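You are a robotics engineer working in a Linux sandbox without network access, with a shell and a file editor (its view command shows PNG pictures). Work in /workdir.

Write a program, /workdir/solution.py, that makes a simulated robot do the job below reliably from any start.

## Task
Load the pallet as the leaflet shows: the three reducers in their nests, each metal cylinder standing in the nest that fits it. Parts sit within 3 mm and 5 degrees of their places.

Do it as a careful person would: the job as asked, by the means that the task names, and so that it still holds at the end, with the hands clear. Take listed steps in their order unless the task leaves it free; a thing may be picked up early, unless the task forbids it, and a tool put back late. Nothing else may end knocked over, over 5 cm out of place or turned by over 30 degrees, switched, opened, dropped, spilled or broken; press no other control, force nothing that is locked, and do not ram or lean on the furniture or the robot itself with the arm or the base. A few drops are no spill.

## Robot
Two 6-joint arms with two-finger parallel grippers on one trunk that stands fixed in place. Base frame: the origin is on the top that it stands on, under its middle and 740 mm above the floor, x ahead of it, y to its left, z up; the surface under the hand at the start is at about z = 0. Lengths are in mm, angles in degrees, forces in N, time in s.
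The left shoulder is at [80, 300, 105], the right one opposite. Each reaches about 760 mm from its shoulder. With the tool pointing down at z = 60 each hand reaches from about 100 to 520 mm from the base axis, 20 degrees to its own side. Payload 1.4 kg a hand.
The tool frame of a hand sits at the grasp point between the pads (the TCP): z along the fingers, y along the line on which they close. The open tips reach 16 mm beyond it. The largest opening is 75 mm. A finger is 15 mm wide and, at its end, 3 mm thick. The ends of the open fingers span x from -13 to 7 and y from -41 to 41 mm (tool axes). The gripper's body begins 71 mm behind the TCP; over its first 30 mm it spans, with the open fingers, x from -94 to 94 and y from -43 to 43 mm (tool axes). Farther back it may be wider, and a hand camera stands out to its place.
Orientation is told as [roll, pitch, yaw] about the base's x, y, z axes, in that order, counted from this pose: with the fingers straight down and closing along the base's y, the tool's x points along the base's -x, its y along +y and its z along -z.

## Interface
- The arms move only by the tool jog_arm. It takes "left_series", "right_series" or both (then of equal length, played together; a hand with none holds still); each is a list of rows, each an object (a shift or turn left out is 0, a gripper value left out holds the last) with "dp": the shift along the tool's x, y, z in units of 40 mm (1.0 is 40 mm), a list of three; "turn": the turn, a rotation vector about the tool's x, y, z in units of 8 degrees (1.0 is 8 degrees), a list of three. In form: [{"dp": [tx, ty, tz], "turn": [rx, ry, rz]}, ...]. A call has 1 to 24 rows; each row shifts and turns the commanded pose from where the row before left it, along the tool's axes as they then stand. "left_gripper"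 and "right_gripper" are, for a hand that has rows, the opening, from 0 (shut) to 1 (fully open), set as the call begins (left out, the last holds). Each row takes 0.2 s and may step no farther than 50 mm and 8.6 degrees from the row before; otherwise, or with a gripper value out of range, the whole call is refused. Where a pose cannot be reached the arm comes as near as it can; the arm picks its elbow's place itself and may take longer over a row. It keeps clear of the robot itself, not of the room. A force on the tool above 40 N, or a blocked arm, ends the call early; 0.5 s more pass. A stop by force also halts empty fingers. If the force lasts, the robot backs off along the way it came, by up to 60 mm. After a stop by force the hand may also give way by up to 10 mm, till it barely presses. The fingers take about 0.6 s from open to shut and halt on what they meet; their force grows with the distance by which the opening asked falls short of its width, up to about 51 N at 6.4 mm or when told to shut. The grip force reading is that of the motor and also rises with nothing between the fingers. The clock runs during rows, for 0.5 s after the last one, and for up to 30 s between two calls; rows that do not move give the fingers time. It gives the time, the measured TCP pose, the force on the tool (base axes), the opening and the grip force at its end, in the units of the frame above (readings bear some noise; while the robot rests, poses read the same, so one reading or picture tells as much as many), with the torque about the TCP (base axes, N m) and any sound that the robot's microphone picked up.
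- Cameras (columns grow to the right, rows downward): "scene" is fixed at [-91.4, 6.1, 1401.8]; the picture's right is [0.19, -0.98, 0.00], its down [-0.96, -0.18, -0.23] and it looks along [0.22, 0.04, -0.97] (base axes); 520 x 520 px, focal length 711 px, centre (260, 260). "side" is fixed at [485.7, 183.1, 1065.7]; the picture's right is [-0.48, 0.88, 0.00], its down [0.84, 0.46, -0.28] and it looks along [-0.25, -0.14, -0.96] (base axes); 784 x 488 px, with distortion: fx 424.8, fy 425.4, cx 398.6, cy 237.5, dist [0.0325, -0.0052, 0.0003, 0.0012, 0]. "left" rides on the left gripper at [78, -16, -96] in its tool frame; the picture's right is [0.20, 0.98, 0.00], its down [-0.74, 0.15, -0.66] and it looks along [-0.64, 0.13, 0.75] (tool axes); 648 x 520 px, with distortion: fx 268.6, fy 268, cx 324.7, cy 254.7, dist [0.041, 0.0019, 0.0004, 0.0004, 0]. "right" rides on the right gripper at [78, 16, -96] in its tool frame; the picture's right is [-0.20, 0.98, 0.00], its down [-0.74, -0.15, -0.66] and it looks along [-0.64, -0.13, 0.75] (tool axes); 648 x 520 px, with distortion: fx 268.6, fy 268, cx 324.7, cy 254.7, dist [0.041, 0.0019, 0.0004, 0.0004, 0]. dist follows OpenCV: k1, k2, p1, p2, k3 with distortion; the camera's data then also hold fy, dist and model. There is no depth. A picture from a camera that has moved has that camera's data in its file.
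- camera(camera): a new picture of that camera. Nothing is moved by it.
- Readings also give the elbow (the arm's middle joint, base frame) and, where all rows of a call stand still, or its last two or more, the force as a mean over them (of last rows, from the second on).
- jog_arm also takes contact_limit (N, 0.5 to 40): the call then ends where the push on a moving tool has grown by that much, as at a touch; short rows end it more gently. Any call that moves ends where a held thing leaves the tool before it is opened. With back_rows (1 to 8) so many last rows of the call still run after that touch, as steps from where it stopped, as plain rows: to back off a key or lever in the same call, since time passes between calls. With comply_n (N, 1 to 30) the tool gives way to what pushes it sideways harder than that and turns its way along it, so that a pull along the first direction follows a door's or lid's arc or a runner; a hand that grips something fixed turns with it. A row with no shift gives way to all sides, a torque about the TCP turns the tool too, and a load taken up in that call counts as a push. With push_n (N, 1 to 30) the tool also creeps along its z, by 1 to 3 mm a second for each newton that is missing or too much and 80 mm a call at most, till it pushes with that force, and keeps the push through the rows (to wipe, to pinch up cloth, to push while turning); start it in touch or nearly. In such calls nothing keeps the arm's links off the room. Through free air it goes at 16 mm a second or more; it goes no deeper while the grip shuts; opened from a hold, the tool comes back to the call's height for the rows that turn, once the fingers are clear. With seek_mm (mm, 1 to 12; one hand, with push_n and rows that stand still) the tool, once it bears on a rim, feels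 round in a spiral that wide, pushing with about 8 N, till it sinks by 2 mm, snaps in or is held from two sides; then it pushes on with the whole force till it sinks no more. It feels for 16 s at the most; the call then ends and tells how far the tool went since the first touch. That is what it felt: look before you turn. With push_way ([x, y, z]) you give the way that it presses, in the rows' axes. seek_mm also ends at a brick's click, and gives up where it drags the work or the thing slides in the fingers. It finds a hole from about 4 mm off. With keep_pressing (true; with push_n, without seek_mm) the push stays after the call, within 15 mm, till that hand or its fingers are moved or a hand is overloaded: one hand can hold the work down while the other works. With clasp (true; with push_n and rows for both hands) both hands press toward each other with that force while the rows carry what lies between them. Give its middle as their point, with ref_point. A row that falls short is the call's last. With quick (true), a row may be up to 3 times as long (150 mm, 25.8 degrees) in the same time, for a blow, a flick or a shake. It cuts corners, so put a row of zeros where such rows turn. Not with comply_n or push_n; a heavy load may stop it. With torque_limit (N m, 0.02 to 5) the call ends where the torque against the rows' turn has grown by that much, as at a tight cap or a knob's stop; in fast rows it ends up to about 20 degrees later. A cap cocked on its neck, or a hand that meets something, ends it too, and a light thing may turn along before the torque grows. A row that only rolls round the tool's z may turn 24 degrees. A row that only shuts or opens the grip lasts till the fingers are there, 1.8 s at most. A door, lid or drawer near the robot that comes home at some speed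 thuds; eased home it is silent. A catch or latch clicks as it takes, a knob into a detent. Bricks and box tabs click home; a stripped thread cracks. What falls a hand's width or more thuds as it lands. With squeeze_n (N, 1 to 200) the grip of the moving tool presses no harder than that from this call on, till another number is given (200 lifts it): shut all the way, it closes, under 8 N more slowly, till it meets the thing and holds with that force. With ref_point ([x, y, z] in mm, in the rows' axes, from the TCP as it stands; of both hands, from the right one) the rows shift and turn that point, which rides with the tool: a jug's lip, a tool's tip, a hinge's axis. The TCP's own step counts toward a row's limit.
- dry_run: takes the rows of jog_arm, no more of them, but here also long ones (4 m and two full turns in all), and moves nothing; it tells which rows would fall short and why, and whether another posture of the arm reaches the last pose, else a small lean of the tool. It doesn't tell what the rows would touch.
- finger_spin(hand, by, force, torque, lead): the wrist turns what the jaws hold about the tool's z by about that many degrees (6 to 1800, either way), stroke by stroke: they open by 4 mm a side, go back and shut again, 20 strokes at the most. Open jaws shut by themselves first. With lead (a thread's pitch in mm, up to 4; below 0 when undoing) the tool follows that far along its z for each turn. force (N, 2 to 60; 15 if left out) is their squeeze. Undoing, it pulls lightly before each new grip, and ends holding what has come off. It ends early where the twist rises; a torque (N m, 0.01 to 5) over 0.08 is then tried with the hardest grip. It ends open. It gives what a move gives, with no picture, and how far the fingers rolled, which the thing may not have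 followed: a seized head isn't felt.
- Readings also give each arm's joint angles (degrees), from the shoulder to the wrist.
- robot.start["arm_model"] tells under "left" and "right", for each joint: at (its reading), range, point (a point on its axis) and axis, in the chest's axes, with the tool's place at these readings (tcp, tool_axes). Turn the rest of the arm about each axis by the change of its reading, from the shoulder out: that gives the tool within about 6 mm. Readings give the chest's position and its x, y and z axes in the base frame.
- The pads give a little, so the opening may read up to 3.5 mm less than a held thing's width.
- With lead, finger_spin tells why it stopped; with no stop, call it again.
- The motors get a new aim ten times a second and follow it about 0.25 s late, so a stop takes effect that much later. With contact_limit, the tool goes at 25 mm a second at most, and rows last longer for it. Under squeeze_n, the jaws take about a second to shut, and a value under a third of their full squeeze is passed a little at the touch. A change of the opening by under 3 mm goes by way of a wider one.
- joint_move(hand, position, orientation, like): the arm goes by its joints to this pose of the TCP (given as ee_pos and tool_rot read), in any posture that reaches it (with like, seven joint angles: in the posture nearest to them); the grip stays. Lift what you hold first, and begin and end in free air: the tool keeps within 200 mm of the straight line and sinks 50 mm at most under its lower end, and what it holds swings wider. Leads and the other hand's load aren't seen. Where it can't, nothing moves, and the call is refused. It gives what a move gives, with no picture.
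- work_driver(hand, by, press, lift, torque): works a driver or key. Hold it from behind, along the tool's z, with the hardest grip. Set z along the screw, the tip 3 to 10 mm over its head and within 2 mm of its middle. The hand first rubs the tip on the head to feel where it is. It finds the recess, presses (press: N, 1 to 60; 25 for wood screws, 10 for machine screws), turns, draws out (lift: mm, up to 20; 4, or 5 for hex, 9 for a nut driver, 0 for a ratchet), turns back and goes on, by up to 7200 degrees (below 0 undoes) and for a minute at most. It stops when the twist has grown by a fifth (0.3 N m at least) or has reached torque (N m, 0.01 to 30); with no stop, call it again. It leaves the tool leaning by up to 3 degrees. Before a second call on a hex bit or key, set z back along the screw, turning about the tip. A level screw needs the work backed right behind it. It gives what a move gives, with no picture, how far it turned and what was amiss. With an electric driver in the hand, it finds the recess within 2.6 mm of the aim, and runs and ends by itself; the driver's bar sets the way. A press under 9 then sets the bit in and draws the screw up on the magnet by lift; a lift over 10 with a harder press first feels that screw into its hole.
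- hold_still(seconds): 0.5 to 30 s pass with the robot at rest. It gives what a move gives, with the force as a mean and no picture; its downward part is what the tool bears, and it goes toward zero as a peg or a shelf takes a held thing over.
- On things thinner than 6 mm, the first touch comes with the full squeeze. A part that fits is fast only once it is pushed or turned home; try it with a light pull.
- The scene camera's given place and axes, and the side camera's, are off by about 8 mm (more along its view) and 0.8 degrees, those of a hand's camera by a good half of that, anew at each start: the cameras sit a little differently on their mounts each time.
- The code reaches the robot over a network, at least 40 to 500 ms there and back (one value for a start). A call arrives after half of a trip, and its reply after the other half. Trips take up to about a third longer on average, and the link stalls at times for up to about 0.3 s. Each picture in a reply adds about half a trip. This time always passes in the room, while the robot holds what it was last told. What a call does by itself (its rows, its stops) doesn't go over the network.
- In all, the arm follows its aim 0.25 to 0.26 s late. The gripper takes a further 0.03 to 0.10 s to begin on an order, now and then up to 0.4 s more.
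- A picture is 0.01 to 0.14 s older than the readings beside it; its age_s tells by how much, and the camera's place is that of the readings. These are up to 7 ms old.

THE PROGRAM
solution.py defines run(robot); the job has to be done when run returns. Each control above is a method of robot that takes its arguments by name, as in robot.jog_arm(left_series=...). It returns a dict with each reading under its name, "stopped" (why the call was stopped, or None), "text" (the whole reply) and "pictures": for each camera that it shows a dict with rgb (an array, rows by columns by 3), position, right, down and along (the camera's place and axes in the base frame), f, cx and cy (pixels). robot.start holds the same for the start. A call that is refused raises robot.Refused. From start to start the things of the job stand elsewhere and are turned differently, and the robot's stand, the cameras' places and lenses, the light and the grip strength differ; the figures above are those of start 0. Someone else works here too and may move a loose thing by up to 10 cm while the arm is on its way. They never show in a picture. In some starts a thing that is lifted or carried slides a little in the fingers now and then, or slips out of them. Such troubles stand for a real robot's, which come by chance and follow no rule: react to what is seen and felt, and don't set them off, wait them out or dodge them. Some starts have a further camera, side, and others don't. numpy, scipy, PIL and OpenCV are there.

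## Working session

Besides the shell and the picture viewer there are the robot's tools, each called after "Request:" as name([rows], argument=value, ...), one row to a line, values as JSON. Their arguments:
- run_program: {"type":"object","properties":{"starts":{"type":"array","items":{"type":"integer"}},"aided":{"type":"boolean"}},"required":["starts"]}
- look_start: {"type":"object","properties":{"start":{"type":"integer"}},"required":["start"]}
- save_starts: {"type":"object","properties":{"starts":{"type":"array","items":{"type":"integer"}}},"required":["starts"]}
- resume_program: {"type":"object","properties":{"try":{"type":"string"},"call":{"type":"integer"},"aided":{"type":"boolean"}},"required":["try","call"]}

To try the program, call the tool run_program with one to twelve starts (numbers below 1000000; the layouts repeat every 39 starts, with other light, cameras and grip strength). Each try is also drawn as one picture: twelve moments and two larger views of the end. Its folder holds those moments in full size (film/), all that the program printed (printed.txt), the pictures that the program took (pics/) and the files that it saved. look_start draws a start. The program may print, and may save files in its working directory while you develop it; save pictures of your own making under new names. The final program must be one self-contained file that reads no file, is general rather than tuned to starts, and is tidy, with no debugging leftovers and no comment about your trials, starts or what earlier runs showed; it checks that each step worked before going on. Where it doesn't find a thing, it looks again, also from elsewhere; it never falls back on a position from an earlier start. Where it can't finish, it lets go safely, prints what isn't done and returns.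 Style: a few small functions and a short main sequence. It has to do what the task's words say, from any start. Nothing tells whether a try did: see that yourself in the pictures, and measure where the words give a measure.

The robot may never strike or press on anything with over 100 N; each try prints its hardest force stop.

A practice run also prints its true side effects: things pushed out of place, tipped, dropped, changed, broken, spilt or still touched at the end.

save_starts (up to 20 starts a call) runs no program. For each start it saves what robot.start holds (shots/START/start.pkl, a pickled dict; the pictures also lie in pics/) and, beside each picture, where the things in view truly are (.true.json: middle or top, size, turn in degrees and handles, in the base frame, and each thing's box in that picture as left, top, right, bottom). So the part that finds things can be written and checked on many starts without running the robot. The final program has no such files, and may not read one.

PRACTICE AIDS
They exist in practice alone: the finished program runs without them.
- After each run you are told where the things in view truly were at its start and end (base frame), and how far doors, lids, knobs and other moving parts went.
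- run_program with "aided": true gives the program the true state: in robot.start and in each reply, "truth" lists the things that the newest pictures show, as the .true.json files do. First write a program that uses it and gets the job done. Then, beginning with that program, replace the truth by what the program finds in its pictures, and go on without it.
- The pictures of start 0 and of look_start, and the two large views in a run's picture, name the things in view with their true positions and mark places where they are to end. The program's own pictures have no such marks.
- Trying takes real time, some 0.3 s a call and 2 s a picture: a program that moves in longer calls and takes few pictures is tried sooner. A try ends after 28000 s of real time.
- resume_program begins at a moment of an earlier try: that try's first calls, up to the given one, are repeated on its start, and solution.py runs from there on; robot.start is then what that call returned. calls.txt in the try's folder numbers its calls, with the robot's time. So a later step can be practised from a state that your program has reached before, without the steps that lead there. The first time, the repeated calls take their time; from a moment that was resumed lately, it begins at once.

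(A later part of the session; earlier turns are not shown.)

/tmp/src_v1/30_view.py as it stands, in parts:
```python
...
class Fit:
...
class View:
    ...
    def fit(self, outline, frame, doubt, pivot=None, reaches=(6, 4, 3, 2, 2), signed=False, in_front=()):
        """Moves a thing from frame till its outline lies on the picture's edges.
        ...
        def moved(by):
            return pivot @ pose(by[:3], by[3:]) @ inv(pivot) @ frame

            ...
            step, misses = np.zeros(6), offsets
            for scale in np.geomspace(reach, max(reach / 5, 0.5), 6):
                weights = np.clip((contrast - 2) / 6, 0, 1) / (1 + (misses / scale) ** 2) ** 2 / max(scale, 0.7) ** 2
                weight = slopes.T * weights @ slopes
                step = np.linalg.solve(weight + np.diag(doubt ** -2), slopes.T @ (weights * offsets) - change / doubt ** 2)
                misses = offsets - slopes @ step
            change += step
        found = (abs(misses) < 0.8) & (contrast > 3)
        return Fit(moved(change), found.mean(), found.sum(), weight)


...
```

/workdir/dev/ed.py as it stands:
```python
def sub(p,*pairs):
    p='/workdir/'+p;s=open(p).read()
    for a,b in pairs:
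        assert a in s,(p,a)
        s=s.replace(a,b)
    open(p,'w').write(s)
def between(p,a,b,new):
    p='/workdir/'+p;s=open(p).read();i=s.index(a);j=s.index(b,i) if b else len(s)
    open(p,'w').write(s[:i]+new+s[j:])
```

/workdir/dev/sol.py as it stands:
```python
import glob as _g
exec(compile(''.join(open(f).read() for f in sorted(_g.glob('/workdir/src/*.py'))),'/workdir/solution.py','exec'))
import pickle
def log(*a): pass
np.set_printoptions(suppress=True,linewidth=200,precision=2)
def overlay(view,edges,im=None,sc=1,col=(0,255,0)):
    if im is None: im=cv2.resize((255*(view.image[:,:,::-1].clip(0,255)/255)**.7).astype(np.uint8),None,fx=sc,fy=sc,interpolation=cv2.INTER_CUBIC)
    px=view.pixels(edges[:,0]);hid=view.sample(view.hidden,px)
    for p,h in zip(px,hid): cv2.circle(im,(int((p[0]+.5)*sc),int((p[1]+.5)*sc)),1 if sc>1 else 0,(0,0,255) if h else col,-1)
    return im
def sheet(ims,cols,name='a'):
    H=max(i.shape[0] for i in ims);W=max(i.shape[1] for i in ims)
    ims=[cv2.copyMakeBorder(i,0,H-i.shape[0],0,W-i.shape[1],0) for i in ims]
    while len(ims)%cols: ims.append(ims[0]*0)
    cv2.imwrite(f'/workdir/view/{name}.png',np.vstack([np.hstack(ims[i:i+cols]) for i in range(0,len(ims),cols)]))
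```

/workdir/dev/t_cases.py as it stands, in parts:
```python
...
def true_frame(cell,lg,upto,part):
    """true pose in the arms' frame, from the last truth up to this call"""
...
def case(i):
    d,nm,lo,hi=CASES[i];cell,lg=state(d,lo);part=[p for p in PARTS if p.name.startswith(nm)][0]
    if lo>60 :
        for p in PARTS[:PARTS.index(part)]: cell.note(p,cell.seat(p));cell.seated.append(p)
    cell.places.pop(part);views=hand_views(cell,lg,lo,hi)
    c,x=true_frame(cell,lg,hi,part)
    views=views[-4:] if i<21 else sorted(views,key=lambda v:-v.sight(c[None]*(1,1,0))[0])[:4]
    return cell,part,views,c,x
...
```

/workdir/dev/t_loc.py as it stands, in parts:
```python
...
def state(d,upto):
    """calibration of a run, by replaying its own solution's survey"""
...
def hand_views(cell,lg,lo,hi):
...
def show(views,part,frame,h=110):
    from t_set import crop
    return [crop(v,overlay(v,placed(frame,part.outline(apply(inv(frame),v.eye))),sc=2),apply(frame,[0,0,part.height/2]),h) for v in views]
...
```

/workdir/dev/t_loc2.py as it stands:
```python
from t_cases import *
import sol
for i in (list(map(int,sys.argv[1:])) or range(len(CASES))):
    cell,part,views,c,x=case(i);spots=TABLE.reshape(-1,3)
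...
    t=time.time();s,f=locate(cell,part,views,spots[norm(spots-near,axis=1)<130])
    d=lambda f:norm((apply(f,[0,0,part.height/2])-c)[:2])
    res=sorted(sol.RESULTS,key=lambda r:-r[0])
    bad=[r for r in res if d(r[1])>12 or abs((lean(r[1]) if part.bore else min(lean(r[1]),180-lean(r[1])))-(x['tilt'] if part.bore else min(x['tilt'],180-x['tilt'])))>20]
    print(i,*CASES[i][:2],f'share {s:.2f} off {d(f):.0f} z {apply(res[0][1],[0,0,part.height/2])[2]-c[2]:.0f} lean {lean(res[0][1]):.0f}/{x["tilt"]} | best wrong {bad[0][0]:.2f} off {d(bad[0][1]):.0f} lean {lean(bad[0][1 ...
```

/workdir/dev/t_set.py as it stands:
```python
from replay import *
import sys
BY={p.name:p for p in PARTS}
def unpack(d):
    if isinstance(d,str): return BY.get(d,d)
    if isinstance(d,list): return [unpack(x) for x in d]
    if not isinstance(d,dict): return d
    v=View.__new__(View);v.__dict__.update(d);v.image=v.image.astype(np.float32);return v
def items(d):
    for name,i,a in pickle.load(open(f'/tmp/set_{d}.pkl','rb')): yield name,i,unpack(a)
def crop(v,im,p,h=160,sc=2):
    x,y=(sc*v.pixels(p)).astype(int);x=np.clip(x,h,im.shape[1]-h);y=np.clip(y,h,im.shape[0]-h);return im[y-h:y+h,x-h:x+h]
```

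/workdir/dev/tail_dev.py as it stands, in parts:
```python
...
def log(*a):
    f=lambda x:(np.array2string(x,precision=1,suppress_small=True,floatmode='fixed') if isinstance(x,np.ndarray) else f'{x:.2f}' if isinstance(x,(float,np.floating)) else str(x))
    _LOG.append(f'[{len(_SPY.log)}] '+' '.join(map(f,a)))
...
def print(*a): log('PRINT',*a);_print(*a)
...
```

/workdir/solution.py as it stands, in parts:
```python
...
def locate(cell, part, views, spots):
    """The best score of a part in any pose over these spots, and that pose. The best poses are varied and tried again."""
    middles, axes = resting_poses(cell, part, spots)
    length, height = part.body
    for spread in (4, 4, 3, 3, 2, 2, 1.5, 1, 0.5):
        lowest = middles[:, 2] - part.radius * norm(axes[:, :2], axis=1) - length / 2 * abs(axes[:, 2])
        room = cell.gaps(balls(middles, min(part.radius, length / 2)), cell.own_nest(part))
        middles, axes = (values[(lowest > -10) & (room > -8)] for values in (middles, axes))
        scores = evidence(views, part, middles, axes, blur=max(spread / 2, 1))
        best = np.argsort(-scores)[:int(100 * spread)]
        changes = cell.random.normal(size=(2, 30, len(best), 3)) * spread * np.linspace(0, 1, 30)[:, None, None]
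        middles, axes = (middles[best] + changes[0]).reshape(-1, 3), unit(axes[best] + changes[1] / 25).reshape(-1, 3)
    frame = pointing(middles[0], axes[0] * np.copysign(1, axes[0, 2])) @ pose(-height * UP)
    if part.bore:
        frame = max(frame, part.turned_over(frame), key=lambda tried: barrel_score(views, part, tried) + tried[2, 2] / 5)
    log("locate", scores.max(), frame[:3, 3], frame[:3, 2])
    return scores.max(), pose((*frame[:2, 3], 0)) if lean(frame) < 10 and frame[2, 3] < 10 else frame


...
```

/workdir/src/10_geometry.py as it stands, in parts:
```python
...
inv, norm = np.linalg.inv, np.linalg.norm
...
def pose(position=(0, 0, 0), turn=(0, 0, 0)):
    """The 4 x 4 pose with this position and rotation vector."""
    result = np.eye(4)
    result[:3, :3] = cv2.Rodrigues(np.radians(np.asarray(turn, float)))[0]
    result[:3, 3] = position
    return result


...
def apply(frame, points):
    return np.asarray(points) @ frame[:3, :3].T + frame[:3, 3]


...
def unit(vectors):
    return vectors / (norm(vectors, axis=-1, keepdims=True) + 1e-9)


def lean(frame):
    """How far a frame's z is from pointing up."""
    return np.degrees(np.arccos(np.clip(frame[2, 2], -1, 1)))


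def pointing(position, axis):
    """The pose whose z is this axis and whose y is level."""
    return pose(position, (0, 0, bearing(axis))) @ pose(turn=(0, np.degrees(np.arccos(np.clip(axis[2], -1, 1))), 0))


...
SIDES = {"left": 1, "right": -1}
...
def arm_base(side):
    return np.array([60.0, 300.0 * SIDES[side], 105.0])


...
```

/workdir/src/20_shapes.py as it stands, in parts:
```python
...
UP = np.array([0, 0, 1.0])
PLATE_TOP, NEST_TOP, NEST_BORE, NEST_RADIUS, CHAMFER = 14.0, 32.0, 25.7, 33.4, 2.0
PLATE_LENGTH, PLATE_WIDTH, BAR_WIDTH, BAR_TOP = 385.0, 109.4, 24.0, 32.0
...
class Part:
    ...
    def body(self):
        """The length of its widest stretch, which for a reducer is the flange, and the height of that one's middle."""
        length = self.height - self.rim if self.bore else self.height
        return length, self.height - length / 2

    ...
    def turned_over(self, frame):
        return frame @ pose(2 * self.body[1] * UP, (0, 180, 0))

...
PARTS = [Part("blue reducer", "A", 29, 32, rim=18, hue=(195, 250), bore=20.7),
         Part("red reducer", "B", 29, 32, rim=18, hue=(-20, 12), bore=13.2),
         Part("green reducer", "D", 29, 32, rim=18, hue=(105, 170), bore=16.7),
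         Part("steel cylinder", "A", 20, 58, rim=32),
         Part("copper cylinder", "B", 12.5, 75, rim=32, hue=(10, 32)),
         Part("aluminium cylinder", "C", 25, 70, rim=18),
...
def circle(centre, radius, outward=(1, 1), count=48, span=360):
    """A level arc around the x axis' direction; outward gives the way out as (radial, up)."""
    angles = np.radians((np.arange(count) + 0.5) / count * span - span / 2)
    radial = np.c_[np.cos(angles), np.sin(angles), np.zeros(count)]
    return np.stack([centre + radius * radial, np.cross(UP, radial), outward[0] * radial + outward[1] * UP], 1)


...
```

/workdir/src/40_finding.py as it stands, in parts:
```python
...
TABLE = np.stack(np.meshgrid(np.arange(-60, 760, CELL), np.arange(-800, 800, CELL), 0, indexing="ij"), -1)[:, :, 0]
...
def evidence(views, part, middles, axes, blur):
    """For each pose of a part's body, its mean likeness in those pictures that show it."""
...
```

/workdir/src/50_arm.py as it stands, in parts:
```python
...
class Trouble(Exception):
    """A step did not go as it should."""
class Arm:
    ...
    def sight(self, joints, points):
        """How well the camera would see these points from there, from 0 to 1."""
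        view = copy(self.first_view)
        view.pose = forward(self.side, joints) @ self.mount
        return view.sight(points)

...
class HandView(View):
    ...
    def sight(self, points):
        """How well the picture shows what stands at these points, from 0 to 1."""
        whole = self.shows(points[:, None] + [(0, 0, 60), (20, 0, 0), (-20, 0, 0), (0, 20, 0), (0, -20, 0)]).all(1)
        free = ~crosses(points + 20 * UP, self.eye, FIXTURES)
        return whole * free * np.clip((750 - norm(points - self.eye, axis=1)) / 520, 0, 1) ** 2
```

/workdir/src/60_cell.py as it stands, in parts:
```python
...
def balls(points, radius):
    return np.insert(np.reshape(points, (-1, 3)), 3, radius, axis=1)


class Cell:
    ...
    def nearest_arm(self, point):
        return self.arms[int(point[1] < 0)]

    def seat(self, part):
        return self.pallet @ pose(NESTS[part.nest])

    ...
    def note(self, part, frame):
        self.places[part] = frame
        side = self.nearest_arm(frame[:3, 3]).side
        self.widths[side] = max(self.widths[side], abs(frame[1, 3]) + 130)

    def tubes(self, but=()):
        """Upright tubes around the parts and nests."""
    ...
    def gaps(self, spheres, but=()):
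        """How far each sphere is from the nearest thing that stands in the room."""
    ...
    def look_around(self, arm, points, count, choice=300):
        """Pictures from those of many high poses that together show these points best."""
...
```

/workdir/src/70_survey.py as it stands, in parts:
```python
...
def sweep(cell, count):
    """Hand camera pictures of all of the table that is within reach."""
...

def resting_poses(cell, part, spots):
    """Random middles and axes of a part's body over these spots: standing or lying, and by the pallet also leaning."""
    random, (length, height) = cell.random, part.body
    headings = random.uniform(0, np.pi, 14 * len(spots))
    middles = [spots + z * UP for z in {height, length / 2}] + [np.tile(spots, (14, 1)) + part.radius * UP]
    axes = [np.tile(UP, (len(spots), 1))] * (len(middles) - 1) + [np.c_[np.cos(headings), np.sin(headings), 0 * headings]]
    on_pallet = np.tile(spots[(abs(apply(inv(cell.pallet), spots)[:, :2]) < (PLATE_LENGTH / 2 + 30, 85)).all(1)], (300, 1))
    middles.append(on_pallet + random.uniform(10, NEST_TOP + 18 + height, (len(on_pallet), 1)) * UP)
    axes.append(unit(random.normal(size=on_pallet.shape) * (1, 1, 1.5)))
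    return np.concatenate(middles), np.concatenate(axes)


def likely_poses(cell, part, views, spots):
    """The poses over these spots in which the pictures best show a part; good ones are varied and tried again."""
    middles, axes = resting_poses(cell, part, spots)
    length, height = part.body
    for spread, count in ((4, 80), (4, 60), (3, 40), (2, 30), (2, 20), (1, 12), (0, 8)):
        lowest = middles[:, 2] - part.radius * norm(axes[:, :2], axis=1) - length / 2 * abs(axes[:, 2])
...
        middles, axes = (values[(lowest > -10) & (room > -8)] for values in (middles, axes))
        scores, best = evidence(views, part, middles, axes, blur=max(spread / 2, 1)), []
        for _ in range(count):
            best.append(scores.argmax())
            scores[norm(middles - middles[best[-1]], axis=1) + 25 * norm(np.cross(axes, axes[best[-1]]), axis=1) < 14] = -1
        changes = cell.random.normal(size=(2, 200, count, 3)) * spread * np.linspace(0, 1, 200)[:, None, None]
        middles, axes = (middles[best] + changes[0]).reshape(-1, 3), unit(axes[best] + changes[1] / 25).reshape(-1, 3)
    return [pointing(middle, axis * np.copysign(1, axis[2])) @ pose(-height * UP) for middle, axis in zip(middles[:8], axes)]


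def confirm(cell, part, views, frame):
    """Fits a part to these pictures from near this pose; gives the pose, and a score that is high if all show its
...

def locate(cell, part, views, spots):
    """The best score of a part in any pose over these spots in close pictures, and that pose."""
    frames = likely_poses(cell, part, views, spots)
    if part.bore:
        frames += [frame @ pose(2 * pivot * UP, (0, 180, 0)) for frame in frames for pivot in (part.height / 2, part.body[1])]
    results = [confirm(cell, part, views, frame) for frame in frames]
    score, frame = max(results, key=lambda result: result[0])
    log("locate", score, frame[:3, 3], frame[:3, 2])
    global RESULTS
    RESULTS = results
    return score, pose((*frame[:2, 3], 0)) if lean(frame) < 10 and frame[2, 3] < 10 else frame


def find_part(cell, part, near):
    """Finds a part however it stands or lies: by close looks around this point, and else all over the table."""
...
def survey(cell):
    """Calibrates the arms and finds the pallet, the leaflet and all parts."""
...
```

View /workdir/view/a.png

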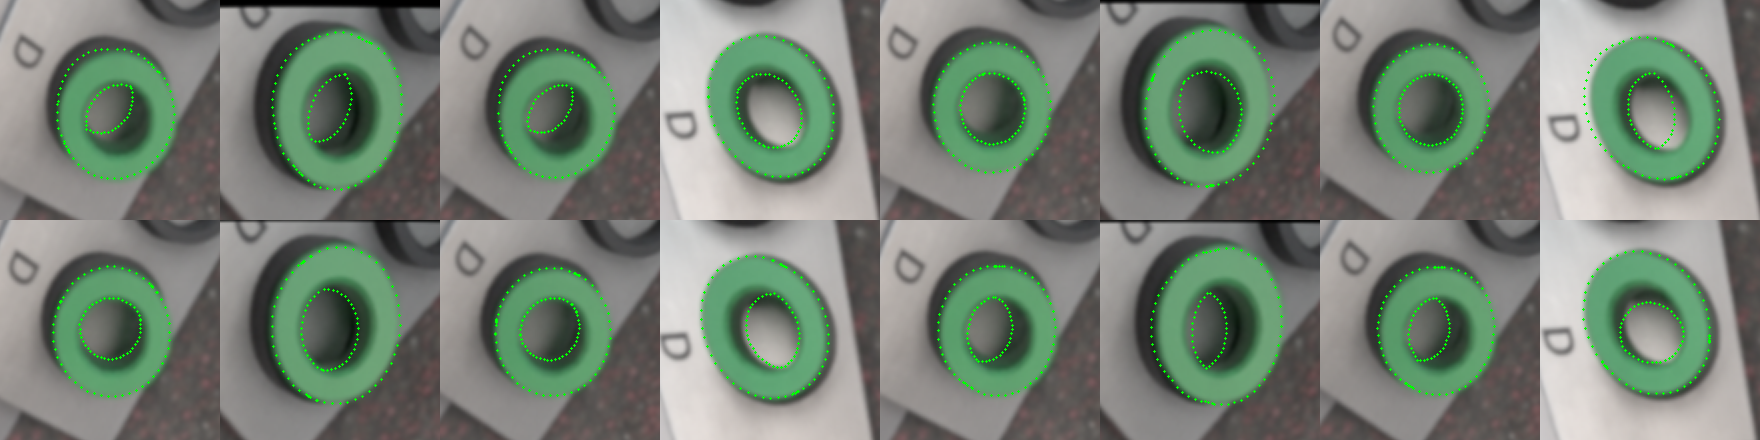

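```bash
cd /workdir/dev && python - <<'E'
from ed import *
between('src/70_survey.py','def confirm(cell','def locate(cell','''def unlikeliness(cell, part, frame):
    """0 for a part that rests freely on the table; more if it touches things, and much more if it is in them or in the air."""
    skin = [circle(z * UP, radius)[::4, 0] for *_, radius, bottom, top in part.tubes for z in np.linspace(bottom, top, 5)]
    gap = cell.gaps(balls(apply(frame, skin), 0), [part]).min()
    return 0.3 * (16 < lean(frame) % 90 < 74) if gap > 6 else 0.1 + max(-4 - gap, 0) / 30


def confirm(cell, part, views, frame):
    """Fits a part to these pictures from near this pose; gives a score that is high if all of them agree, and the pose."""
    middle, in_front = pose(part.height / 2 * UP), cell.tubes(but=[part])
    for turn in (5, 1):
        fits = [view.fit(part.outline, frame, (3, 3, 3, turn, turn, 0.01), frame @ middle, (5, 3, 2), in_front=in_front)
                for view in views]
        mean = np.average([fit.frame @ middle for fit in fits], 0, [fit.count * fit.share ** 2 + 1e-9 for fit in fits])
        frame = pointing(mean[:3, 3], unit(mean[:3, 2])) @ inv(middle)
    shares = [fit.share for fit in fits if fit.count]
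    return (np.prod(shares) ** (1 / len(shares)) if len(shares) > 1 else 0) - unlikeliness(cell, part, frame), frame


''')
between('src/70_survey.py','def find_part(cell','def survey(cell','''def find_part(cell, part, near):
    """Finds a part however it stands or lies: by close looks around this point, and else all over the table."""
    spots, overview, found = TABLE.reshape(-1, 3), [], []
    spots = spots[cdist(spots, [arm_base(side) for side in SIDES]).min(1) < 650]
    for attempt in range(7):
        distance = norm((spots - near)[:, :2], axis=1)
        around = spots[distance < (70 if attempt else 130)]
        found.append(locate(cell, part, cell.look_around(cell.nearest_arm(near), around[::9], 4), around))
        score, frame = max(found, key=lambda result: result[0])
        if score > 0.55 - 0.03 * attempt:
            return cell.note(part, frame)
        spots = spots[distance > (25 if attempt else 0)]
        overview += sweep(cell, 5) if attempt % 3 == 0 else []
        near = likely_poses(cell, part, overview, spots)[0][:3, 3]
    raise Trouble(f"the {part.name} was not found")


''')
E
OMP_NUM_THREADS=1 python t_loc2.py 0 4 6 16 17 18 19 20 21 22
```

```text
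0 017_start13 steel share 0.59 off 3 z -1 lean 0/0 | best wrong 0.40 off 115 lean 53 | 2.7s
4 016_start10 blue share 0.84 off 4 z 0 lean 77/77 | best wrong 0.47 off 4 lean 103 | 4.7s
6 017_start10 brass share 0.65 off 1 z -1 lean 90/90 | best wrong 0.12 off 3 lean 60 | 4.5s
16 017_start6 red share 0.92 off 5 z -1 lean 0/0 | best wrong 0.62 off 5 lean 165 | 5.6s
17 017_start13 steel share 0.27 off 153 z 1 lean 1/0 | best wrong 0.27 off 153 lean 1 | 3.7s
18 017_start13 steel share 0.34 off 311 z 18 lean 40/0 | best wrong 0.34 off 311 lean 40 | 10.6s
19 017_start13 steel share 0.45 off 317 z 14 lean 46/0 | best wrong 0.45 off 317 lean 46 | 11.3s
20 017_start13 steel share 0.18 off 316 z 8 lean 36/0 | best wrong 0.18 off 316 lean 36 | 9.4s
21 015_start10 green share 0.57 off 7 z 18 lean 155/19 | best wrong 0.57 off 7 lean 155 | 8.8s
22 015_start7 copper share 0.65 off 12 z -3 lean 75/90 | best wrong 0.41 off 13 lean 85 | 2.5s
```

```bash
cd /workdir/dev && cat > t_loc6.py <<'E'
from t_cases import *
import sol
for i in map(int,sys.argv[1:]):
    cell,part,views,c,x=case(i);spots=TABLE.reshape(-1,3)
    near=c*(1,1,0) if not 17<=i<21 else np.array({17:(401,-111,0),18:(205,67,0),19:(190,50,0),20:(190,40,0)}[i],float)
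    locate(cell,part,views,spots[norm(spots-near,axis=1)<130]);print(i,c,x['tilt'])
    for s,f in sorted(sol.RESULTS,key=lambda r:-r[0])[:5]:
        m=pose(part.height/2*UP)
        a=[v.fit(part.all_edges,f,(3,3,3,1,1,.01),f@m,(5,3,2),in_front=cell.tubes([part])).share for v in views]
        o=[v.fit(part.outline,f,(3,3,3,1,1,.01),f@m,(5,3,2),in_front=cell.tubes([part])) for v in views]
        print('  ',round(s,2),(f@m)[:3,3],round(lean(f)),round(unlikeliness(cell,part,f),2),np.array([x.share for x in o]),np.array(a),np.array([norm((x.frame@m-f@m)[:3,3]) for x in o]),round(evidence(views,part,apply(f,[part.body[1]*UP]),f[None,:3,2],1)[0],2))
E
OMP_NUM_THREADS=1 python t_loc6.py 21 19 0 16
```

```text
21 [220.42 -67.51  39.  ] 19
   0.57 [214.71 -71.51  57.19] 155 0.1 [0.84 0.51 0.69 0.67] [0.52 0.43 0.49 0.31] [2.36 4.07 0.83 3.2 ] 0.71
   0.55 [220.26 -68.84  39.84] 21 0.1 [0.68 0.73 0.72 0.71] [0.49 0.7  0.52 0.69] [1.45 1.98 0.38 0.72] 0.79
   0.54 [214.94 -71.64  57.93] 156 0.1 [0.74 0.46 0.68 0.69] [0.52 0.29 0.5  0.31] [1.14 4.74 0.97 3.34] 0.72
   0.52 [217.47 -68.81  38.29] 9 0.1 [0.61 0.52 0.6  0.69] [0.39 0.47 0.41 0.47] [2.88 1.72 2.48 1.75] 0.71
   0.49 [220.39 -68.87  42.74] 24 0.1 [0.6  0.63 0.64 0.53] [0.51 0.54 0.39 0.42] [0.48 4.87 2.33 3.92] 0.79
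19 [494.84  -1.32  29.  ] 0
   0.45 [183.    57.07  43.09] 46 0.12 [0.38 0.74 0.72 0.63] [0.15 0.5  0.6  0.47] [2.8  1.36 1.39 2.1 ] 0.54
   0.34 [169.91  74.8   61.96] 44 0.1 [0.13 0.59 0.75 0.62] [0.16 0.45 0.63 0.52] [3.16 1.42 1.29 0.46] 0.53
   0.32 [175.6   67.73  52.98] 46 0.1 [0.28 0.57 0.8  0.44] [0.2  0.39 0.58 0.28] [2.14 3.36 3.67 2.97] 0.57
   0.15 [178.43  48.95  30.74] 45 0.54 [0.72 0.64 0.66 0.77] [0.45 0.44 0.5  0.46] [3.56 0.77 1.79 2.79] 0.62
   0.01 [185.34  55.64  30.18] 42 0.57 [0.5  0.67 0.63 0.72] [0.39 0.4  0.5  0.4 ] [4.19 1.43 1.02 3.25] 0.61
0 [494.84  -1.32  29.  ] 0
   0.59 [497.36   0.33  27.5 ] 0 0.0 [0.55 0.71 0.57 0.54] [0.55 0.64 0.57 0.54] [1.22 0.69 0.49 1.71] 0.46
   0.4 [ 436.89 -100.29   25.  ] 53 0.24 [0.81 0.35 0.96 0.  ] [0.79 0.35 0.76 0.  ] [1.82 2.62 1.13 0.  ] 0.46
   0.17 [427.94 -99.37  28.9 ] 87 0.1 [0.24 0.03 0.46 0.  ] [0.21 0.05 0.39 0.  ] [1.6  0.92 1.67 0.  ] 0.42
   0.15 [ 433.71 -109.85   14.11] 87 0.1 [0.18 0.09 0.55 0.  ] [0.25 0.11 0.57 0.  ] [1.67 1.01 0.19 0.  ] 0.22
   0.12 [431.69 -94.51   9.94] 91 0.1 [0.9  0.05 0.   0.  ] [0.85 0.04 0.   0.  ] [0.35 0.37 0.   0.  ] 0.33
16 [440.83 315.39  16.  ] 0
   0.92 [438.19 319.06  15.21] 0 0.0 [0.99 0.92 0.89 0.83] [0.69 0.64 0.61 0.64] [2.78 1.21 2.01 2.36] 0.76
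   0.89 [438.26 319.77  14.28] 3 0.0 [0.94 0.94 0.89 0.82] [0.68 0.66 0.63 0.57] [3.12 1.46 1.54 2.44] 0.75
   0.83 [438.88 319.34  14.01] 4 0.0 [0.86 0.86 0.8  0.82] [0.69 0.62 0.61 0.54] [2.91 1.37 1.77 2.07] 0.76
   0.62 [436.02 317.5   29.47] 165 0.0 [0.44 0.54 0.61 1.  ] [0.3  0.38 0.35 0.57] [2.95 1.23 2.81 1.01] 0.71
   0.62 [436.03 317.63  29.5 ] 167 0.0 [0.44 0.55 0.54 0.98] [0.28 0.38 0.33 0.58] [4.6  1.45 3.67 1.32] 0.71
```

```bash
cd /workdir/dev && python - <<'E'
from ed import *
between('src/70_survey.py','def unlikeliness(cell','def locate(cell','''def unlikeliness(cell, part, frame):
    """0 for a part that rests freely on the table; more if it touches things, and much more if it is in them or afloat."""
    skin = apply(frame, [circle(z * UP, radius)[::4, 0] for *_, radius, low, high in part.tubes for z in np.linspace(low, high, 5)])
    gap = cell.gaps(balls(skin, 0), [part]).min()
    if gap < 6:
        return 0.08 + max(-4 - gap, 0) / 30
    return 0.3 * (skin[..., 2].min() > 10 or 17 < lean(frame) % 90 < 73)


def confirm(cell, part, views, frame):
    """Fits a part to these pictures from near this pose; gives a score that is high if all of them agree, and the pose."""
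    middle, in_front = pose(part.height / 2 * UP), cell.tubes(but=[part])
    for turn in (5, 1):
        fits = [view.fit(part.all_edges, frame, (3, 3, 3, turn, turn, 0.01), frame @ middle, (5, 3, 2), in_front=in_front)
                for view in views]
        mean = np.average([fit.frame @ middle for fit in fits], 0, [fit.count * fit.share ** 2 + 1e-9 for fit in fits])
        frame = pointing(mean[:3, 3], unit(mean[:3, 2])) @ inv(middle)
    shares = [max(fit.share, 0.1) for fit in fits if fit.weight.any()]
    return (np.prod(shares) ** (1 / len(shares)) if len(shares) > 1 else 0) - unlikeliness(cell, part, frame), frame


''')
sub('src/70_survey.py',("0.55 - 0.03 * attempt","0.48 - 0.025 * attempt"))
E
OMP_NUM_THREADS=1 python t_loc2.py
```

```text
0 017_start13 steel share 0.57 off 3 z -1 lean 0/0 | best wrong 0.38 off 115 lean 53 | 2.6s
1 017_start10 steel share 0.66 off 7 z -0 lean 1/0 | best wrong 0.19 off 128 lean 90 | 3.1s
2 017_start16 steel share 0.76 off 5 z -1 lean 1/0 | best wrong 0.01 off 8 lean 46 | 2.5s
3 016_start4 steel share 0.71 off 6 z -1 lean 1/0 | best wrong 0.18 off 127 lean 88 | 3.2s
4 016_start10 blue share 0.56 off 4 z 2 lean 78/77 | best wrong 0.31 off 2 lean 98 | 5.3s
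5 017_start10 steel share 0.66 off 7 z -1 lean 1/0 | best wrong 0.22 off 127 lean 84 | 2.9s
6 017_start10 brass share 0.71 off 2 z 2 lean 90/90 | best wrong 0.05 off 4 lean 60 | 4.0s
7 017_start14 copper share 0.76 off 6 z -2 lean 89/90 | best wrong 0.16 off 6 lean 69 | 2.6s
8 017_start14 copper share 0.66 off 3 z -3 lean 89/90 | best wrong 0.09 off 1 lean 66 | 3.3s
9 017_start14 alum share 0.81 off 4 z 1 lean 90/90 | best wrong 0.08 off 7 lean 60 | 4.1s
10 017_start15 red share 0.62 off 10 z -1 lean 2/0 | best wrong 0.36 off 10 lean 168 | 5.3s
11 017_start15 red share 0.58 off 10 z -4 lean 178/180 | best wrong 0.44 off 12 lean 171 | 4.1s
12 017_start15 red share 0.68 off 6 z 3 lean 178/180 | best wrong 0.34 off 6 lean 16 | 5.4s
13 017_start15 red share 0.67 off 7 z 1 lean 178/180 | best wrong 0.36 off 7 lean 12 | 5.4s
14 017_start17 red share 0.68 off 6 z 0 lean 2/0 | best wrong 0.43 off 9 lean 164 | 5.7s
15 017_start6 blue share 0.70 off 2 z -1 lean 1/0 | best wrong 0.39 off 10 lean 174 | 6.0s
16 017_start6 red share 0.62 off 5 z 0 lean 2/0 | best wrong 0.47 off 6 lean 166 | 6.6s
17 017_start13 steel share 0.21 off 162 z -7 lean 88/0 | best wrong 0.21 off 162 lean 88 | 3.6s
18 017_start13 steel share 0.26 off 311 z 19 lean 41/0 | best wrong 0.26 off 311 lean 41 | 8.6s
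19 017_start13 steel share 0.29 off 334 z 34 lean 44/0 | best wrong 0.29 off 334 lean 44 | 11.1s
20 017_start13 steel share 0.14 off 315 z -3 lean 86/0 | best wrong 0.14 off 315 lean 86 | 10.6s
21 015_start10 green share 0.52 off 1 z -0 lean 20/19 | best wrong 0.40 off 5 lean 153 | 10.4s
22 015_start7 copper share 0.69 off 7 z -2 lean 89/90 | best wrong 0.35 off 14 lean 88 | 2.1s
```

```bash
cd /workdir/dev && python - <<'E'
from ed import *
sub('src/70_survey.py',("def likely_poses(cell, part, views, spots):\n    \"\"\"The poses over these spots in which","def likely_poses(cell, part, views, spots, spacing):\n    \"\"\"Some poses over these spots, spaced apart, in which"),
("axis=1) < 14] = -1","axis=1) < spacing] = -1"),
("def locate(cell, part, views, spots):","def locate(cell, part, views, spots, spacing=14):"),
("over these spots in close pictures,","over these spots,"),
("    frames = likely_poses(cell, part, views, spots)","    frames = likely_poses(cell, part, views, spots, spacing)"),
("near = likely_poses(cell, part, overview, spots)[0][:3, 3]","near = locate(cell, part, overview, spots, spacing=45)[1][:3, 3]"),
("    middle, in_front = pose(part.height / 2 * UP), cell.tubes(but=[part])\n","    middle, in_front = pose(part.height / 2 * UP), cell.tubes(but=[part])\n    views = sorted(views, key=lambda view: -view.sight(frame[None, :3, 3])[0])[:4]\n"),
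("Fits a part to these pictures from near this pose; gives a score that is high if all of them agree, and the pose.","Fits a part, from near this pose, to the best pictures of it; gives a score that is high if all agree, and the pose."))
E
cat > t_loc7.py <<'E'
from t_cases import *
import sol
spots=TABLE.reshape(-1,3);spots=spots[cdist(spots, [arm_base(side) for side in SIDES]).min(1) < 650]
for d,nm,lo,hi in (('017_start13','steel',163,185),('015_start7','copper',245,275),('017_start10','steel',1,36),('017_start16','steel',1,36),('017_start6','steel',1,36),('017_start14','copper',1,36),('017_start16','alum',1,36)):
    cell,lg=state(d,lo);part=[p for p in PARTS if p.name.startswith(nm)][0]
    if lo>60 :
        for p in PARTS[:PARTS.index(part)]: cell.note(p,cell.seat(p));cell.seated.append(p)
    cell.places.pop(part);views=hand_views(cell,lg,lo,hi)
    if lo==1: views=views[0:5]+views[8:13]
    c,x=true_frame(cell,lg,hi,part);t=time.time()
    locate(cell,part,views,spots,45)
    print(d,nm,len(views),f'{time.time()-t:.0f}s',[(round(float(s),2),int(norm((apply(f,[0,0,part.height/2])-c)[:2]))) for s,f in sol.RESULTS],flush=True)
E
OMP_NUM_THREADS=1 python t_loc7.py
```

```text
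017_start13 steel 10 29s [(-0.3, 298), (-0.41, 314), (0.47, 313), (-0.12, 331), (0.25, 307), (0.36, 321), (-0.3, 310), (-0.3, 294)]
015_start7 copper 13 33s [(0.68, 7), (0.34, 25), (0.31, 190), (0.23, 238), (0.35, 55), (-0.08, 190), (0.37, 56), (0.38, 23)]
017_start10 steel 10 42s [(-0.27, 452), (-0.04, 452), (-0.05, 335), (-0.08, 312), (0.12, 294), (-0.13, 393), (0.31, 347), (-0.03, 396)]
017_start16 steel 10 32s [(-0.35, 242), (0.23, 558), (-0.3, 621), (-0.07, 646), (0.28, 594), (0.25, 670), (-0.21, 593), (-0.3, 515)]
017_start6 steel 10 32s [(0.32, 248), (-0.14, 239), (0.17, 232), (0.21, 306), (-0.08, 158), (-0.31, 306), (0.14, 327), (-0.13, 242)]
017_start14 copper 10 26s [(0.14, 359), (0.36, 891), (0.3, 857), (0.6, 820), (0.34, 785), (0.32, 753), (0.0, 719), (0.0, 688)]
017_start16 alum 10 26s [(0.17, 253), (-0.3, 368), (0.24, 329), (-0.3, 311), (-0.3, 167), (-0.12, 276), (-0.26, 66), (0.13, 194)]
```

```bash
cd /workdir/dev && cat > t_loc8.py <<'E'
from t_cases import *
from t_set import crop
spots=TABLE.reshape(-1,3);spots=spots[cdist(spots, [arm_base(side) for side in SIDES]).min(1) < 650]
ims=[]
for d,nm,lo,hi in (('017_start13','steel',163,185),('015_start7','copper',245,275),('017_start10','steel',1,36),('017_start16','steel',1,36),('017_start6','steel',1,36),('017_start14','copper',1,36),('017_start16','alum',1,36)):
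    cell,lg=state(d,lo);part=[p for p in PARTS if p.name.startswith(nm)][0]
    if lo>60 :
        for p in PARTS[:PARTS.index(part)]: cell.note(p,cell.seat(p));cell.seated.append(p)
    cell.places.pop(part);views=hand_views(cell,lg,lo,hi)
    c,x=true_frame(cell,lg,hi,part);t=time.time()
    free=spots[cell.gaps(balls(spots+5*UP,part.radius-5))>0]
    middles,axes=resting_poses(cell,part,free);k=len(free)*15;middles,axes=middles[:k],axes[:k]
    sc=evidence(views,part,middles,axes,2);out=[]
    true=sc[norm(middles-c,axis=1)<10].max()
    for j in range(8):
        b=sc.argmax();f=pointing(middles[b],axes[b])@pose(-part.body[1]*UP)
        s2,f2=confirm(cell,part,views,f)
        out.append(f'{sc[b]:.2f}/{s2:.2f}{"SL"[int(axes[b,2]<.5)]}{int(norm((middles[b]-c)[:2]))}');sc[norm(middles-middles[b],axis=1)<45]=-1
        v=max(views,key=lambda v:v.sight(f[None,:3,3])[0]);ims+=show([v],part,f,80)
    print(d,nm,len(views),f'{time.time()-t:.0f}s true {true:.2f}',*out,flush=True)
sheet(ims,8)
E
OMP_NUM_THREADS=1 python t_loc8.py
```

```text
017_start13 steel 10 13s true 0.26 0.29/-0.20L479 0.29/0.00L379 0.28/-0.18L473 0.28/-0.08L387 0.27/0.35L214 0.26/0.10L425 0.26/0.00S5 0.25/0.46L229
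015_start7 copper 13 11s true 0.34 0.34/0.68L9 0.16/0.38L53 0.12/0.33L39 0.11/0.28L188 0.09/0.29L190 0.09/0.21S42 0.08/0.30L55 0.06/0.33L60
017_start10 steel 16 20s true 0.32 0.32/0.08L588 0.32/0.67S5 0.27/0.16L245 0.26/0.31L397 0.26/0.51L889 0.25/0.16L310 0.24/0.21L305 0.24/0.24L598
017_start16 steel 16 18s true 0.26 0.30/0.39L720 0.26/0.66S0 0.26/-0.08L461 0.23/0.28L691 0.22/0.34L450 0.21/0.19L358 0.21/0.12L387 0.21/0.20L350
017_start6 steel 16 20s true 0.31 0.31/0.64S7 0.28/-0.23L464 0.28/0.39L454 0.24/0.08L365 0.23/0.31L534 0.23/0.22L150 0.22/0.36L585 0.21/0.17L257
017_start14 copper 16 14s true 0.41 0.41/0.74S2 0.09/0.33L41 0.08/0.35L48 0.05/0.26L70 0.03/0.23L46 0.03/0.32L91 0.01/0.30L89 0.01/0.25S54
017_start16 alum 16 17s true 0.40 0.40/0.83S3 0.29/-0.32L464 0.25/-0.08L443 0.23/0.29L645 0.22/0.33L64 0.21/0.16L589 0.20/0.22L701 0.19/0.33L388
```

View /workdir/view/a.png

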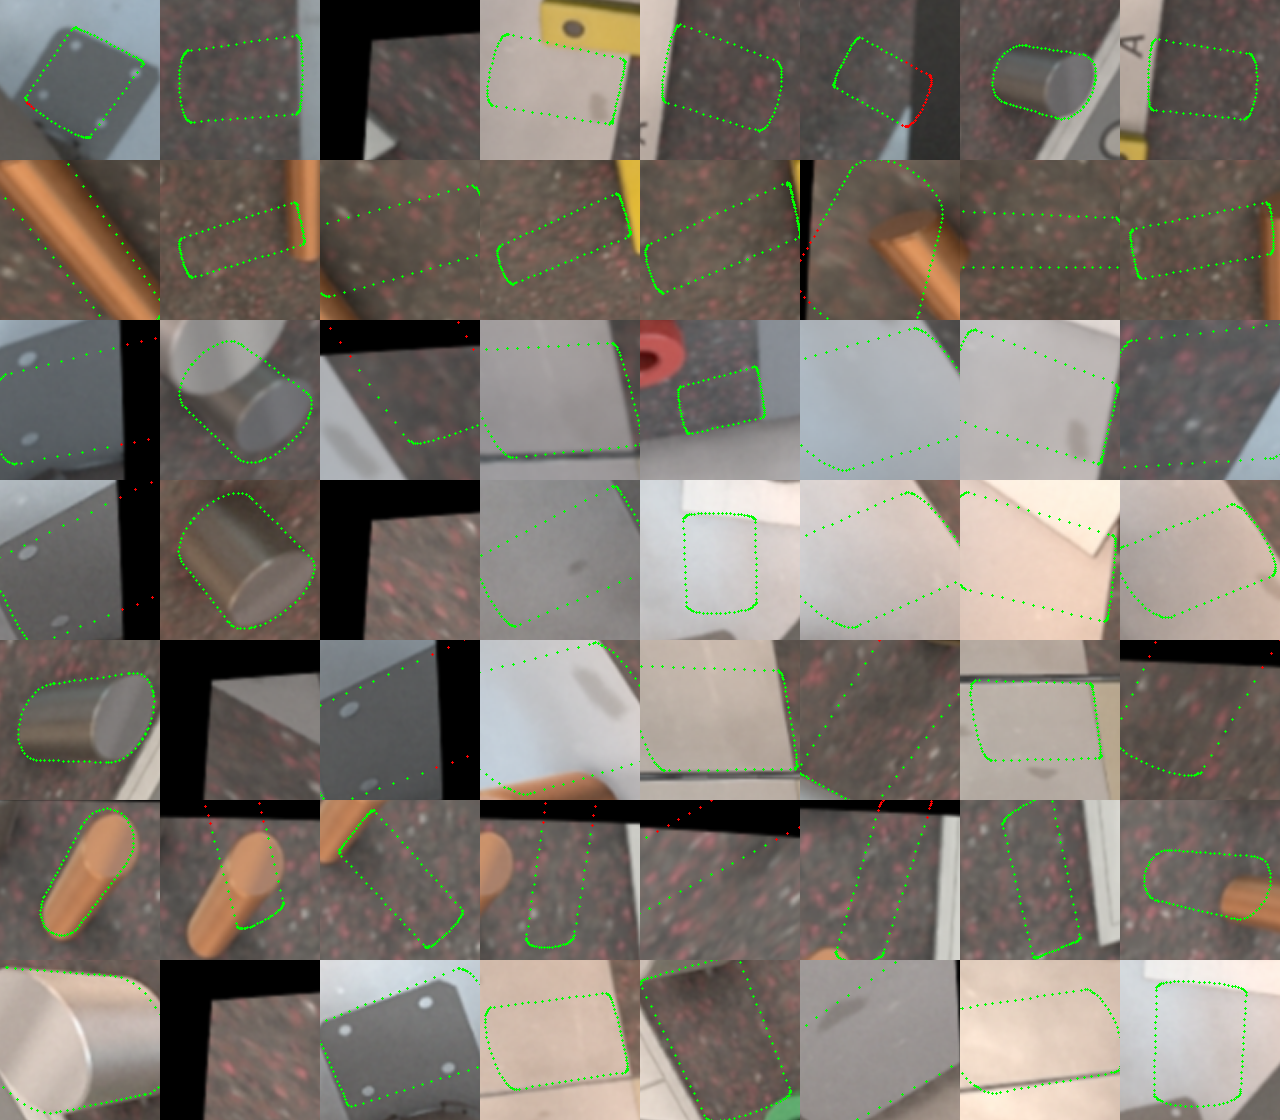

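```bash
cd /workdir/dev && python - <<'E'
from ed import *
between('src/70_survey.py','def resting_poses(cell','def unlikeliness(cell','''def resting_poses(cell, part, spots):
    """Middles and axes of a part's body, were it to stand or lie on these spots."""
    length, height = part.body
    headings = cell.random.uniform(0, np.pi, 14 * len(spots))
    lying = np.tile(spots, (14, 1)) + part.radius * UP, np.c_[np.cos(headings), np.sin(headings), 0 * headings]
    standing = [np.broadcast_arrays(spots + z * UP, UP) for z in {height, length / 2}]
    return np.concatenate([lying, *standing], 1)


def leaning_poses(cell, part, spots):
    """Random middles and axes of a part's body, over those of these spots that are on or by the pallet."""
    spots = np.tile(spots[(abs(apply(inv(cell.pallet), spots)[:, :2]) < (PLATE_LENGTH / 2 + 30, 85)).all(1)], (300, 1))
    heights = cell.random.uniform(10, NEST_TOP + 18 + part.body[1], (len(spots), 1))
    return np.array([spots + heights * UP, unit(cell.random.normal(size=spots.shape) * (1, 1, 1.5))])


def best_poses(cell, part, views, poses, count, spacing, blur):
    """So many of these middles and axes, spaced apart, that leave room for the part and suit the pictures best."""
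    (middles, axes), length = poses, part.body[0]
    lowest = middles[:, 2] - part.radius * norm(axes[:, :2], axis=1) - length / 2 * abs(axes[:, 2])
    room = cell.gaps(balls(middles, min(part.radius, length / 2)), [part])
    middles, axes = poses = poses[:, (lowest > -10) & (room > -8)]
    scores, best = evidence(views, part, middles, axes, blur), []
    for _ in range(count):
        best.append(scores.argmax())
        scores[norm(middles - middles[best[-1]], axis=1) + 25 * norm(np.cross(axes, axes[best[-1]]), axis=1) < spacing] = -1
    return poses[:, best]


''')
between('src/70_survey.py','def locate(cell','def survey(cell','''def locate(cell, part, views, poses):
    """The best score and pose of a part with its body near one of these middles and axes, either way round."""
    frames = [pointing(middle, axis) @ pose(-part.body[1] * UP) for middle, axis in zip(*poses)]
    if part.bore:
        frames = [frame @ pose(shift * UP) for start in frames for frame in (start, part.turned_over(start)) for shift in (0, part.rim)]
    results = [confirm(cell, part, views, frame) for frame in frames]
    score, frame = max(results, key=lambda result: result[0])
    log("locate", score, frame[:3, 3], frame[:3, 2])
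    global RESULTS
    RESULTS = results
    return score, pose((*frame[:2, 3], 0)) if lean(frame) < 10 and frame[2, 3] < 10 else frame


def search_closely(cell, part, views, spots):
    """Locates a part in any pose over these spots; the poses that suit the pictures are varied and tried again."""
    poses = np.concatenate([resting_poses(cell, part, spots), leaning_poses(cell, part, spots)], 1)
    for spread, count in ((4, 80), (4, 60), (3, 40), (2, 30), (2, 20), (1, 12)):
        middles, axes = best_poses(cell, part, views, poses, count, 14, blur=max(spread / 2, 1))
        shifts, turns = cell.random.normal(size=(2, 200, count, 3)) * np.linspace(0, spread, 200)[:, None, None]
        poses = np.reshape([middles + shifts, unit(axes + turns / 25)], (2, -1, 3))
    return locate(cell, part, views, best_poses(cell, part, views, poses, 8, 14, blur=1))


def search_widely(cell, part, views, spots):
    """Locates a part that stands or lies on one of these spots of the table."""
    poses = resting_poses(cell, part, spots[cell.gaps(balls(spots + 5 * UP, 8), [part]) > 0])
    return locate(cell, part, views, best_poses(cell, part, views, poses, 16, 45, blur=2))


def find_part(cell, part, near):
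    """Finds a part however it stands or lies: by close looks around this point, and else all over the table."""
    spots, overview, found = TABLE.reshape(-1, 3), [], []
    spots = spots[cdist(spots, [arm_base(side) for side in SIDES]).min(1) < 650]
    for attempt in range(7):
        distance = norm((spots - near)[:, :2], axis=1)
        around = spots[distance < (70 if attempt else 130)]
        found.append(search_closely(cell, part, cell.look_around(cell.nearest_arm(near), around[::9], 4), around))
        score, frame = max(found, key=lambda result: result[0])
        if score > 0.48 - 0.025 * attempt:
            return cell.note(part, frame)
        spots = spots[distance > (25 if attempt else 0)]
        overview += sweep(cell, 7) if attempt % 3 == 0 else []
        near = search_widely(cell, part, overview, spots)[1][:3, 3]
    raise Trouble(f"the {part.name} was not found")


''')
sub('src/70_survey.py',("""    shares = [max(fit.share, 0.1) for fit in fits if fit.weight.any()]
    return (np.prod(shares) ** (1 / len(shares)) if len(shares) > 1 else 0) - unlikeliness(cell, part, frame), frame
""","""    shares = [max(fit.share, 0.1) for fit in fits if fit.weight.any()]
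    shares += [0.2] * (3 - len(shares))
    return np.prod(shares) ** (1 / len(shares)) - unlikeliness(cell, part, frame), frame
"""))
sub('src/30_view.py',("        return Fit(moved(change), found.mean(), found.sum(), weight)","        share = np.average(found, weights=1 / (cdist(pixels, pixels) < 3).sum(1))\n        return Fit(moved(change), share, found.sum(), weight)"))
sub('dev/t_loc2.py',("s,f=locate(","s,f=search_closely("))
sub('dev/t_loc7.py',("locate(cell,part,views,spots,45)","search_widely(cell,part,views,spots)"),("    if lo==1: views=views[0:5]+views[8:13]\n",""),("for s,f in sol.RESULTS]","for s,f in sorted(sol.RESULTS,key=lambda r:-r[0])[:5]]"))
E
export OMP_NUM_THREADS=1; python t_loc7.py > /tmp/o7 2>&1 & python t_loc2.py; wait; cat /tmp/o7
```

```text
0 017_start13 steel share 0.47 off 3 z -1 lean 0/0 | best wrong 0.34 off 116 lean 53 | 2.4s
1 017_start10 steel share 0.62 off 7 z -0 lean 1/0 | best wrong 0.11 off 128 lean 89 | 2.9s
2 017_start16 steel share 0.78 off 4 z -1 lean 1/0 | best wrong -0.04 off 4 lean 34 | 2.5s
3 016_start4 steel share 0.71 off 6 z -0 lean 1/0 | best wrong 0.15 off 126 lean 88 | 2.9s
4 016_start10 blue share 0.66 off 4 z 1 lean 78/77 | best wrong 0.32 off 10 lean 107 | 5.7s
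5 017_start10 steel share 0.66 off 7 z -1 lean 1/0 | best wrong 0.11 off 127 lean 83 | 2.9s
6 017_start10 brass share 0.83 off 2 z 2 lean 90/90 | best wrong 0.06 off 4 lean 120 | 4.2s
7 017_start14 copper share 0.83 off 6 z -2 lean 89/90 | best wrong 0.03 off 13 lean 63 | 2.6s
8 017_start14 copper share 0.69 off 3 z -3 lean 91/90 | best wrong 0.09 off 0 lean 66 | 3.8s
9 017_start14 alum share 0.88 off 4 z 1 lean 90/90 | best wrong 0.07 off 7 lean 120 | 4.4s
10 017_start15 red share 0.71 off 9 z -2 lean 2/0 | best wrong 0.37 off 8 lean 176 | 7.2s
11 017_start15 red share 0.59 off 10 z -4 lean 178/180 | best wrong 0.26 off 14 lean 16 | 6.0s
12 017_start15 red share 0.73 off 6 z 3 lean 179/180 | best wrong 0.38 off 6 lean 14 | 7.8s
13 017_start15 red share 0.72 off 7 z 1 lean 178/180 | best wrong 0.30 off 3 lean 14 | 7.3s
14 017_start17 red share 0.81 off 5 z -1 lean 1/0 | best wrong 0.35 off 7 lean 164 | 8.1s
15 017_start6 blue share 0.79 off 2 z -1 lean 1/0 | best wrong 0.38 off 10 lean 174 | 8.5s
16 017_start6 red share 0.79 off 5 z -1 lean 2/0 | best wrong 0.42 off 5 lean 164 | 8.5s
17 017_start13 steel share 0.17 off 153 z 2 lean 1/0 | best wrong 0.17 off 153 lean 1 | 3.8s
18 017_start13 steel share 0.24 off 311 z 19 lean 41/0 | best wrong 0.24 off 311 lean 41 | 10.3s
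19 017_start13 steel share 0.29 off 324 z 21 lean 134/0 | best wrong 0.29 off 324 lean 134 | 12.0s
20 017_start13 steel share 0.11 off 315 z -2 lean 87/0 | best wrong 0.11 off 315 lean 87 | 11.5s
21 015_start10 green share 0.65 off 1 z 0 lean 20/19 | best wrong 0.35 off 7 lean 145 | 12.4s
22 015_start7 copper share 0.68 off 7 z -2 lean 91/90 | best wrong 0.42 off 14 lean 88 | 2.7s
017_start13 steel 10 15s [(0.32, 603), (0.28, 2), (0.2, 365), (0.19, 380), (0.19, 496)]
015_start7 copper 13 14s [(0.68, 7), (0.45, 178), (0.38, 190), (0.35, 175), (0.3, 317)]
017_start10 steel 16 24s [(0.66, 3), (0.53, 884), (0.37, 397), (0.35, 574), (0.3, 306)]
017_start16 steel 16 22s [(0.68, 2), (0.42, 421), (0.33, 949), (0.26, 419), (0.25, 403)]
017_start6 steel 16 24s [(0.63, 5), (0.43, 586), (0.35, 538), (0.29, 517), (0.27, 378)]
017_start14 copper 16 18s [(0.77, 1), (0.34, 87), (0.34, 26), (0.3, 73), (0.29, 47)]
017_start16 alum 16 22s [(0.86, 3), (0.42, 843), (0.39, 648), (0.29, 20), (0.28, 588)]
```

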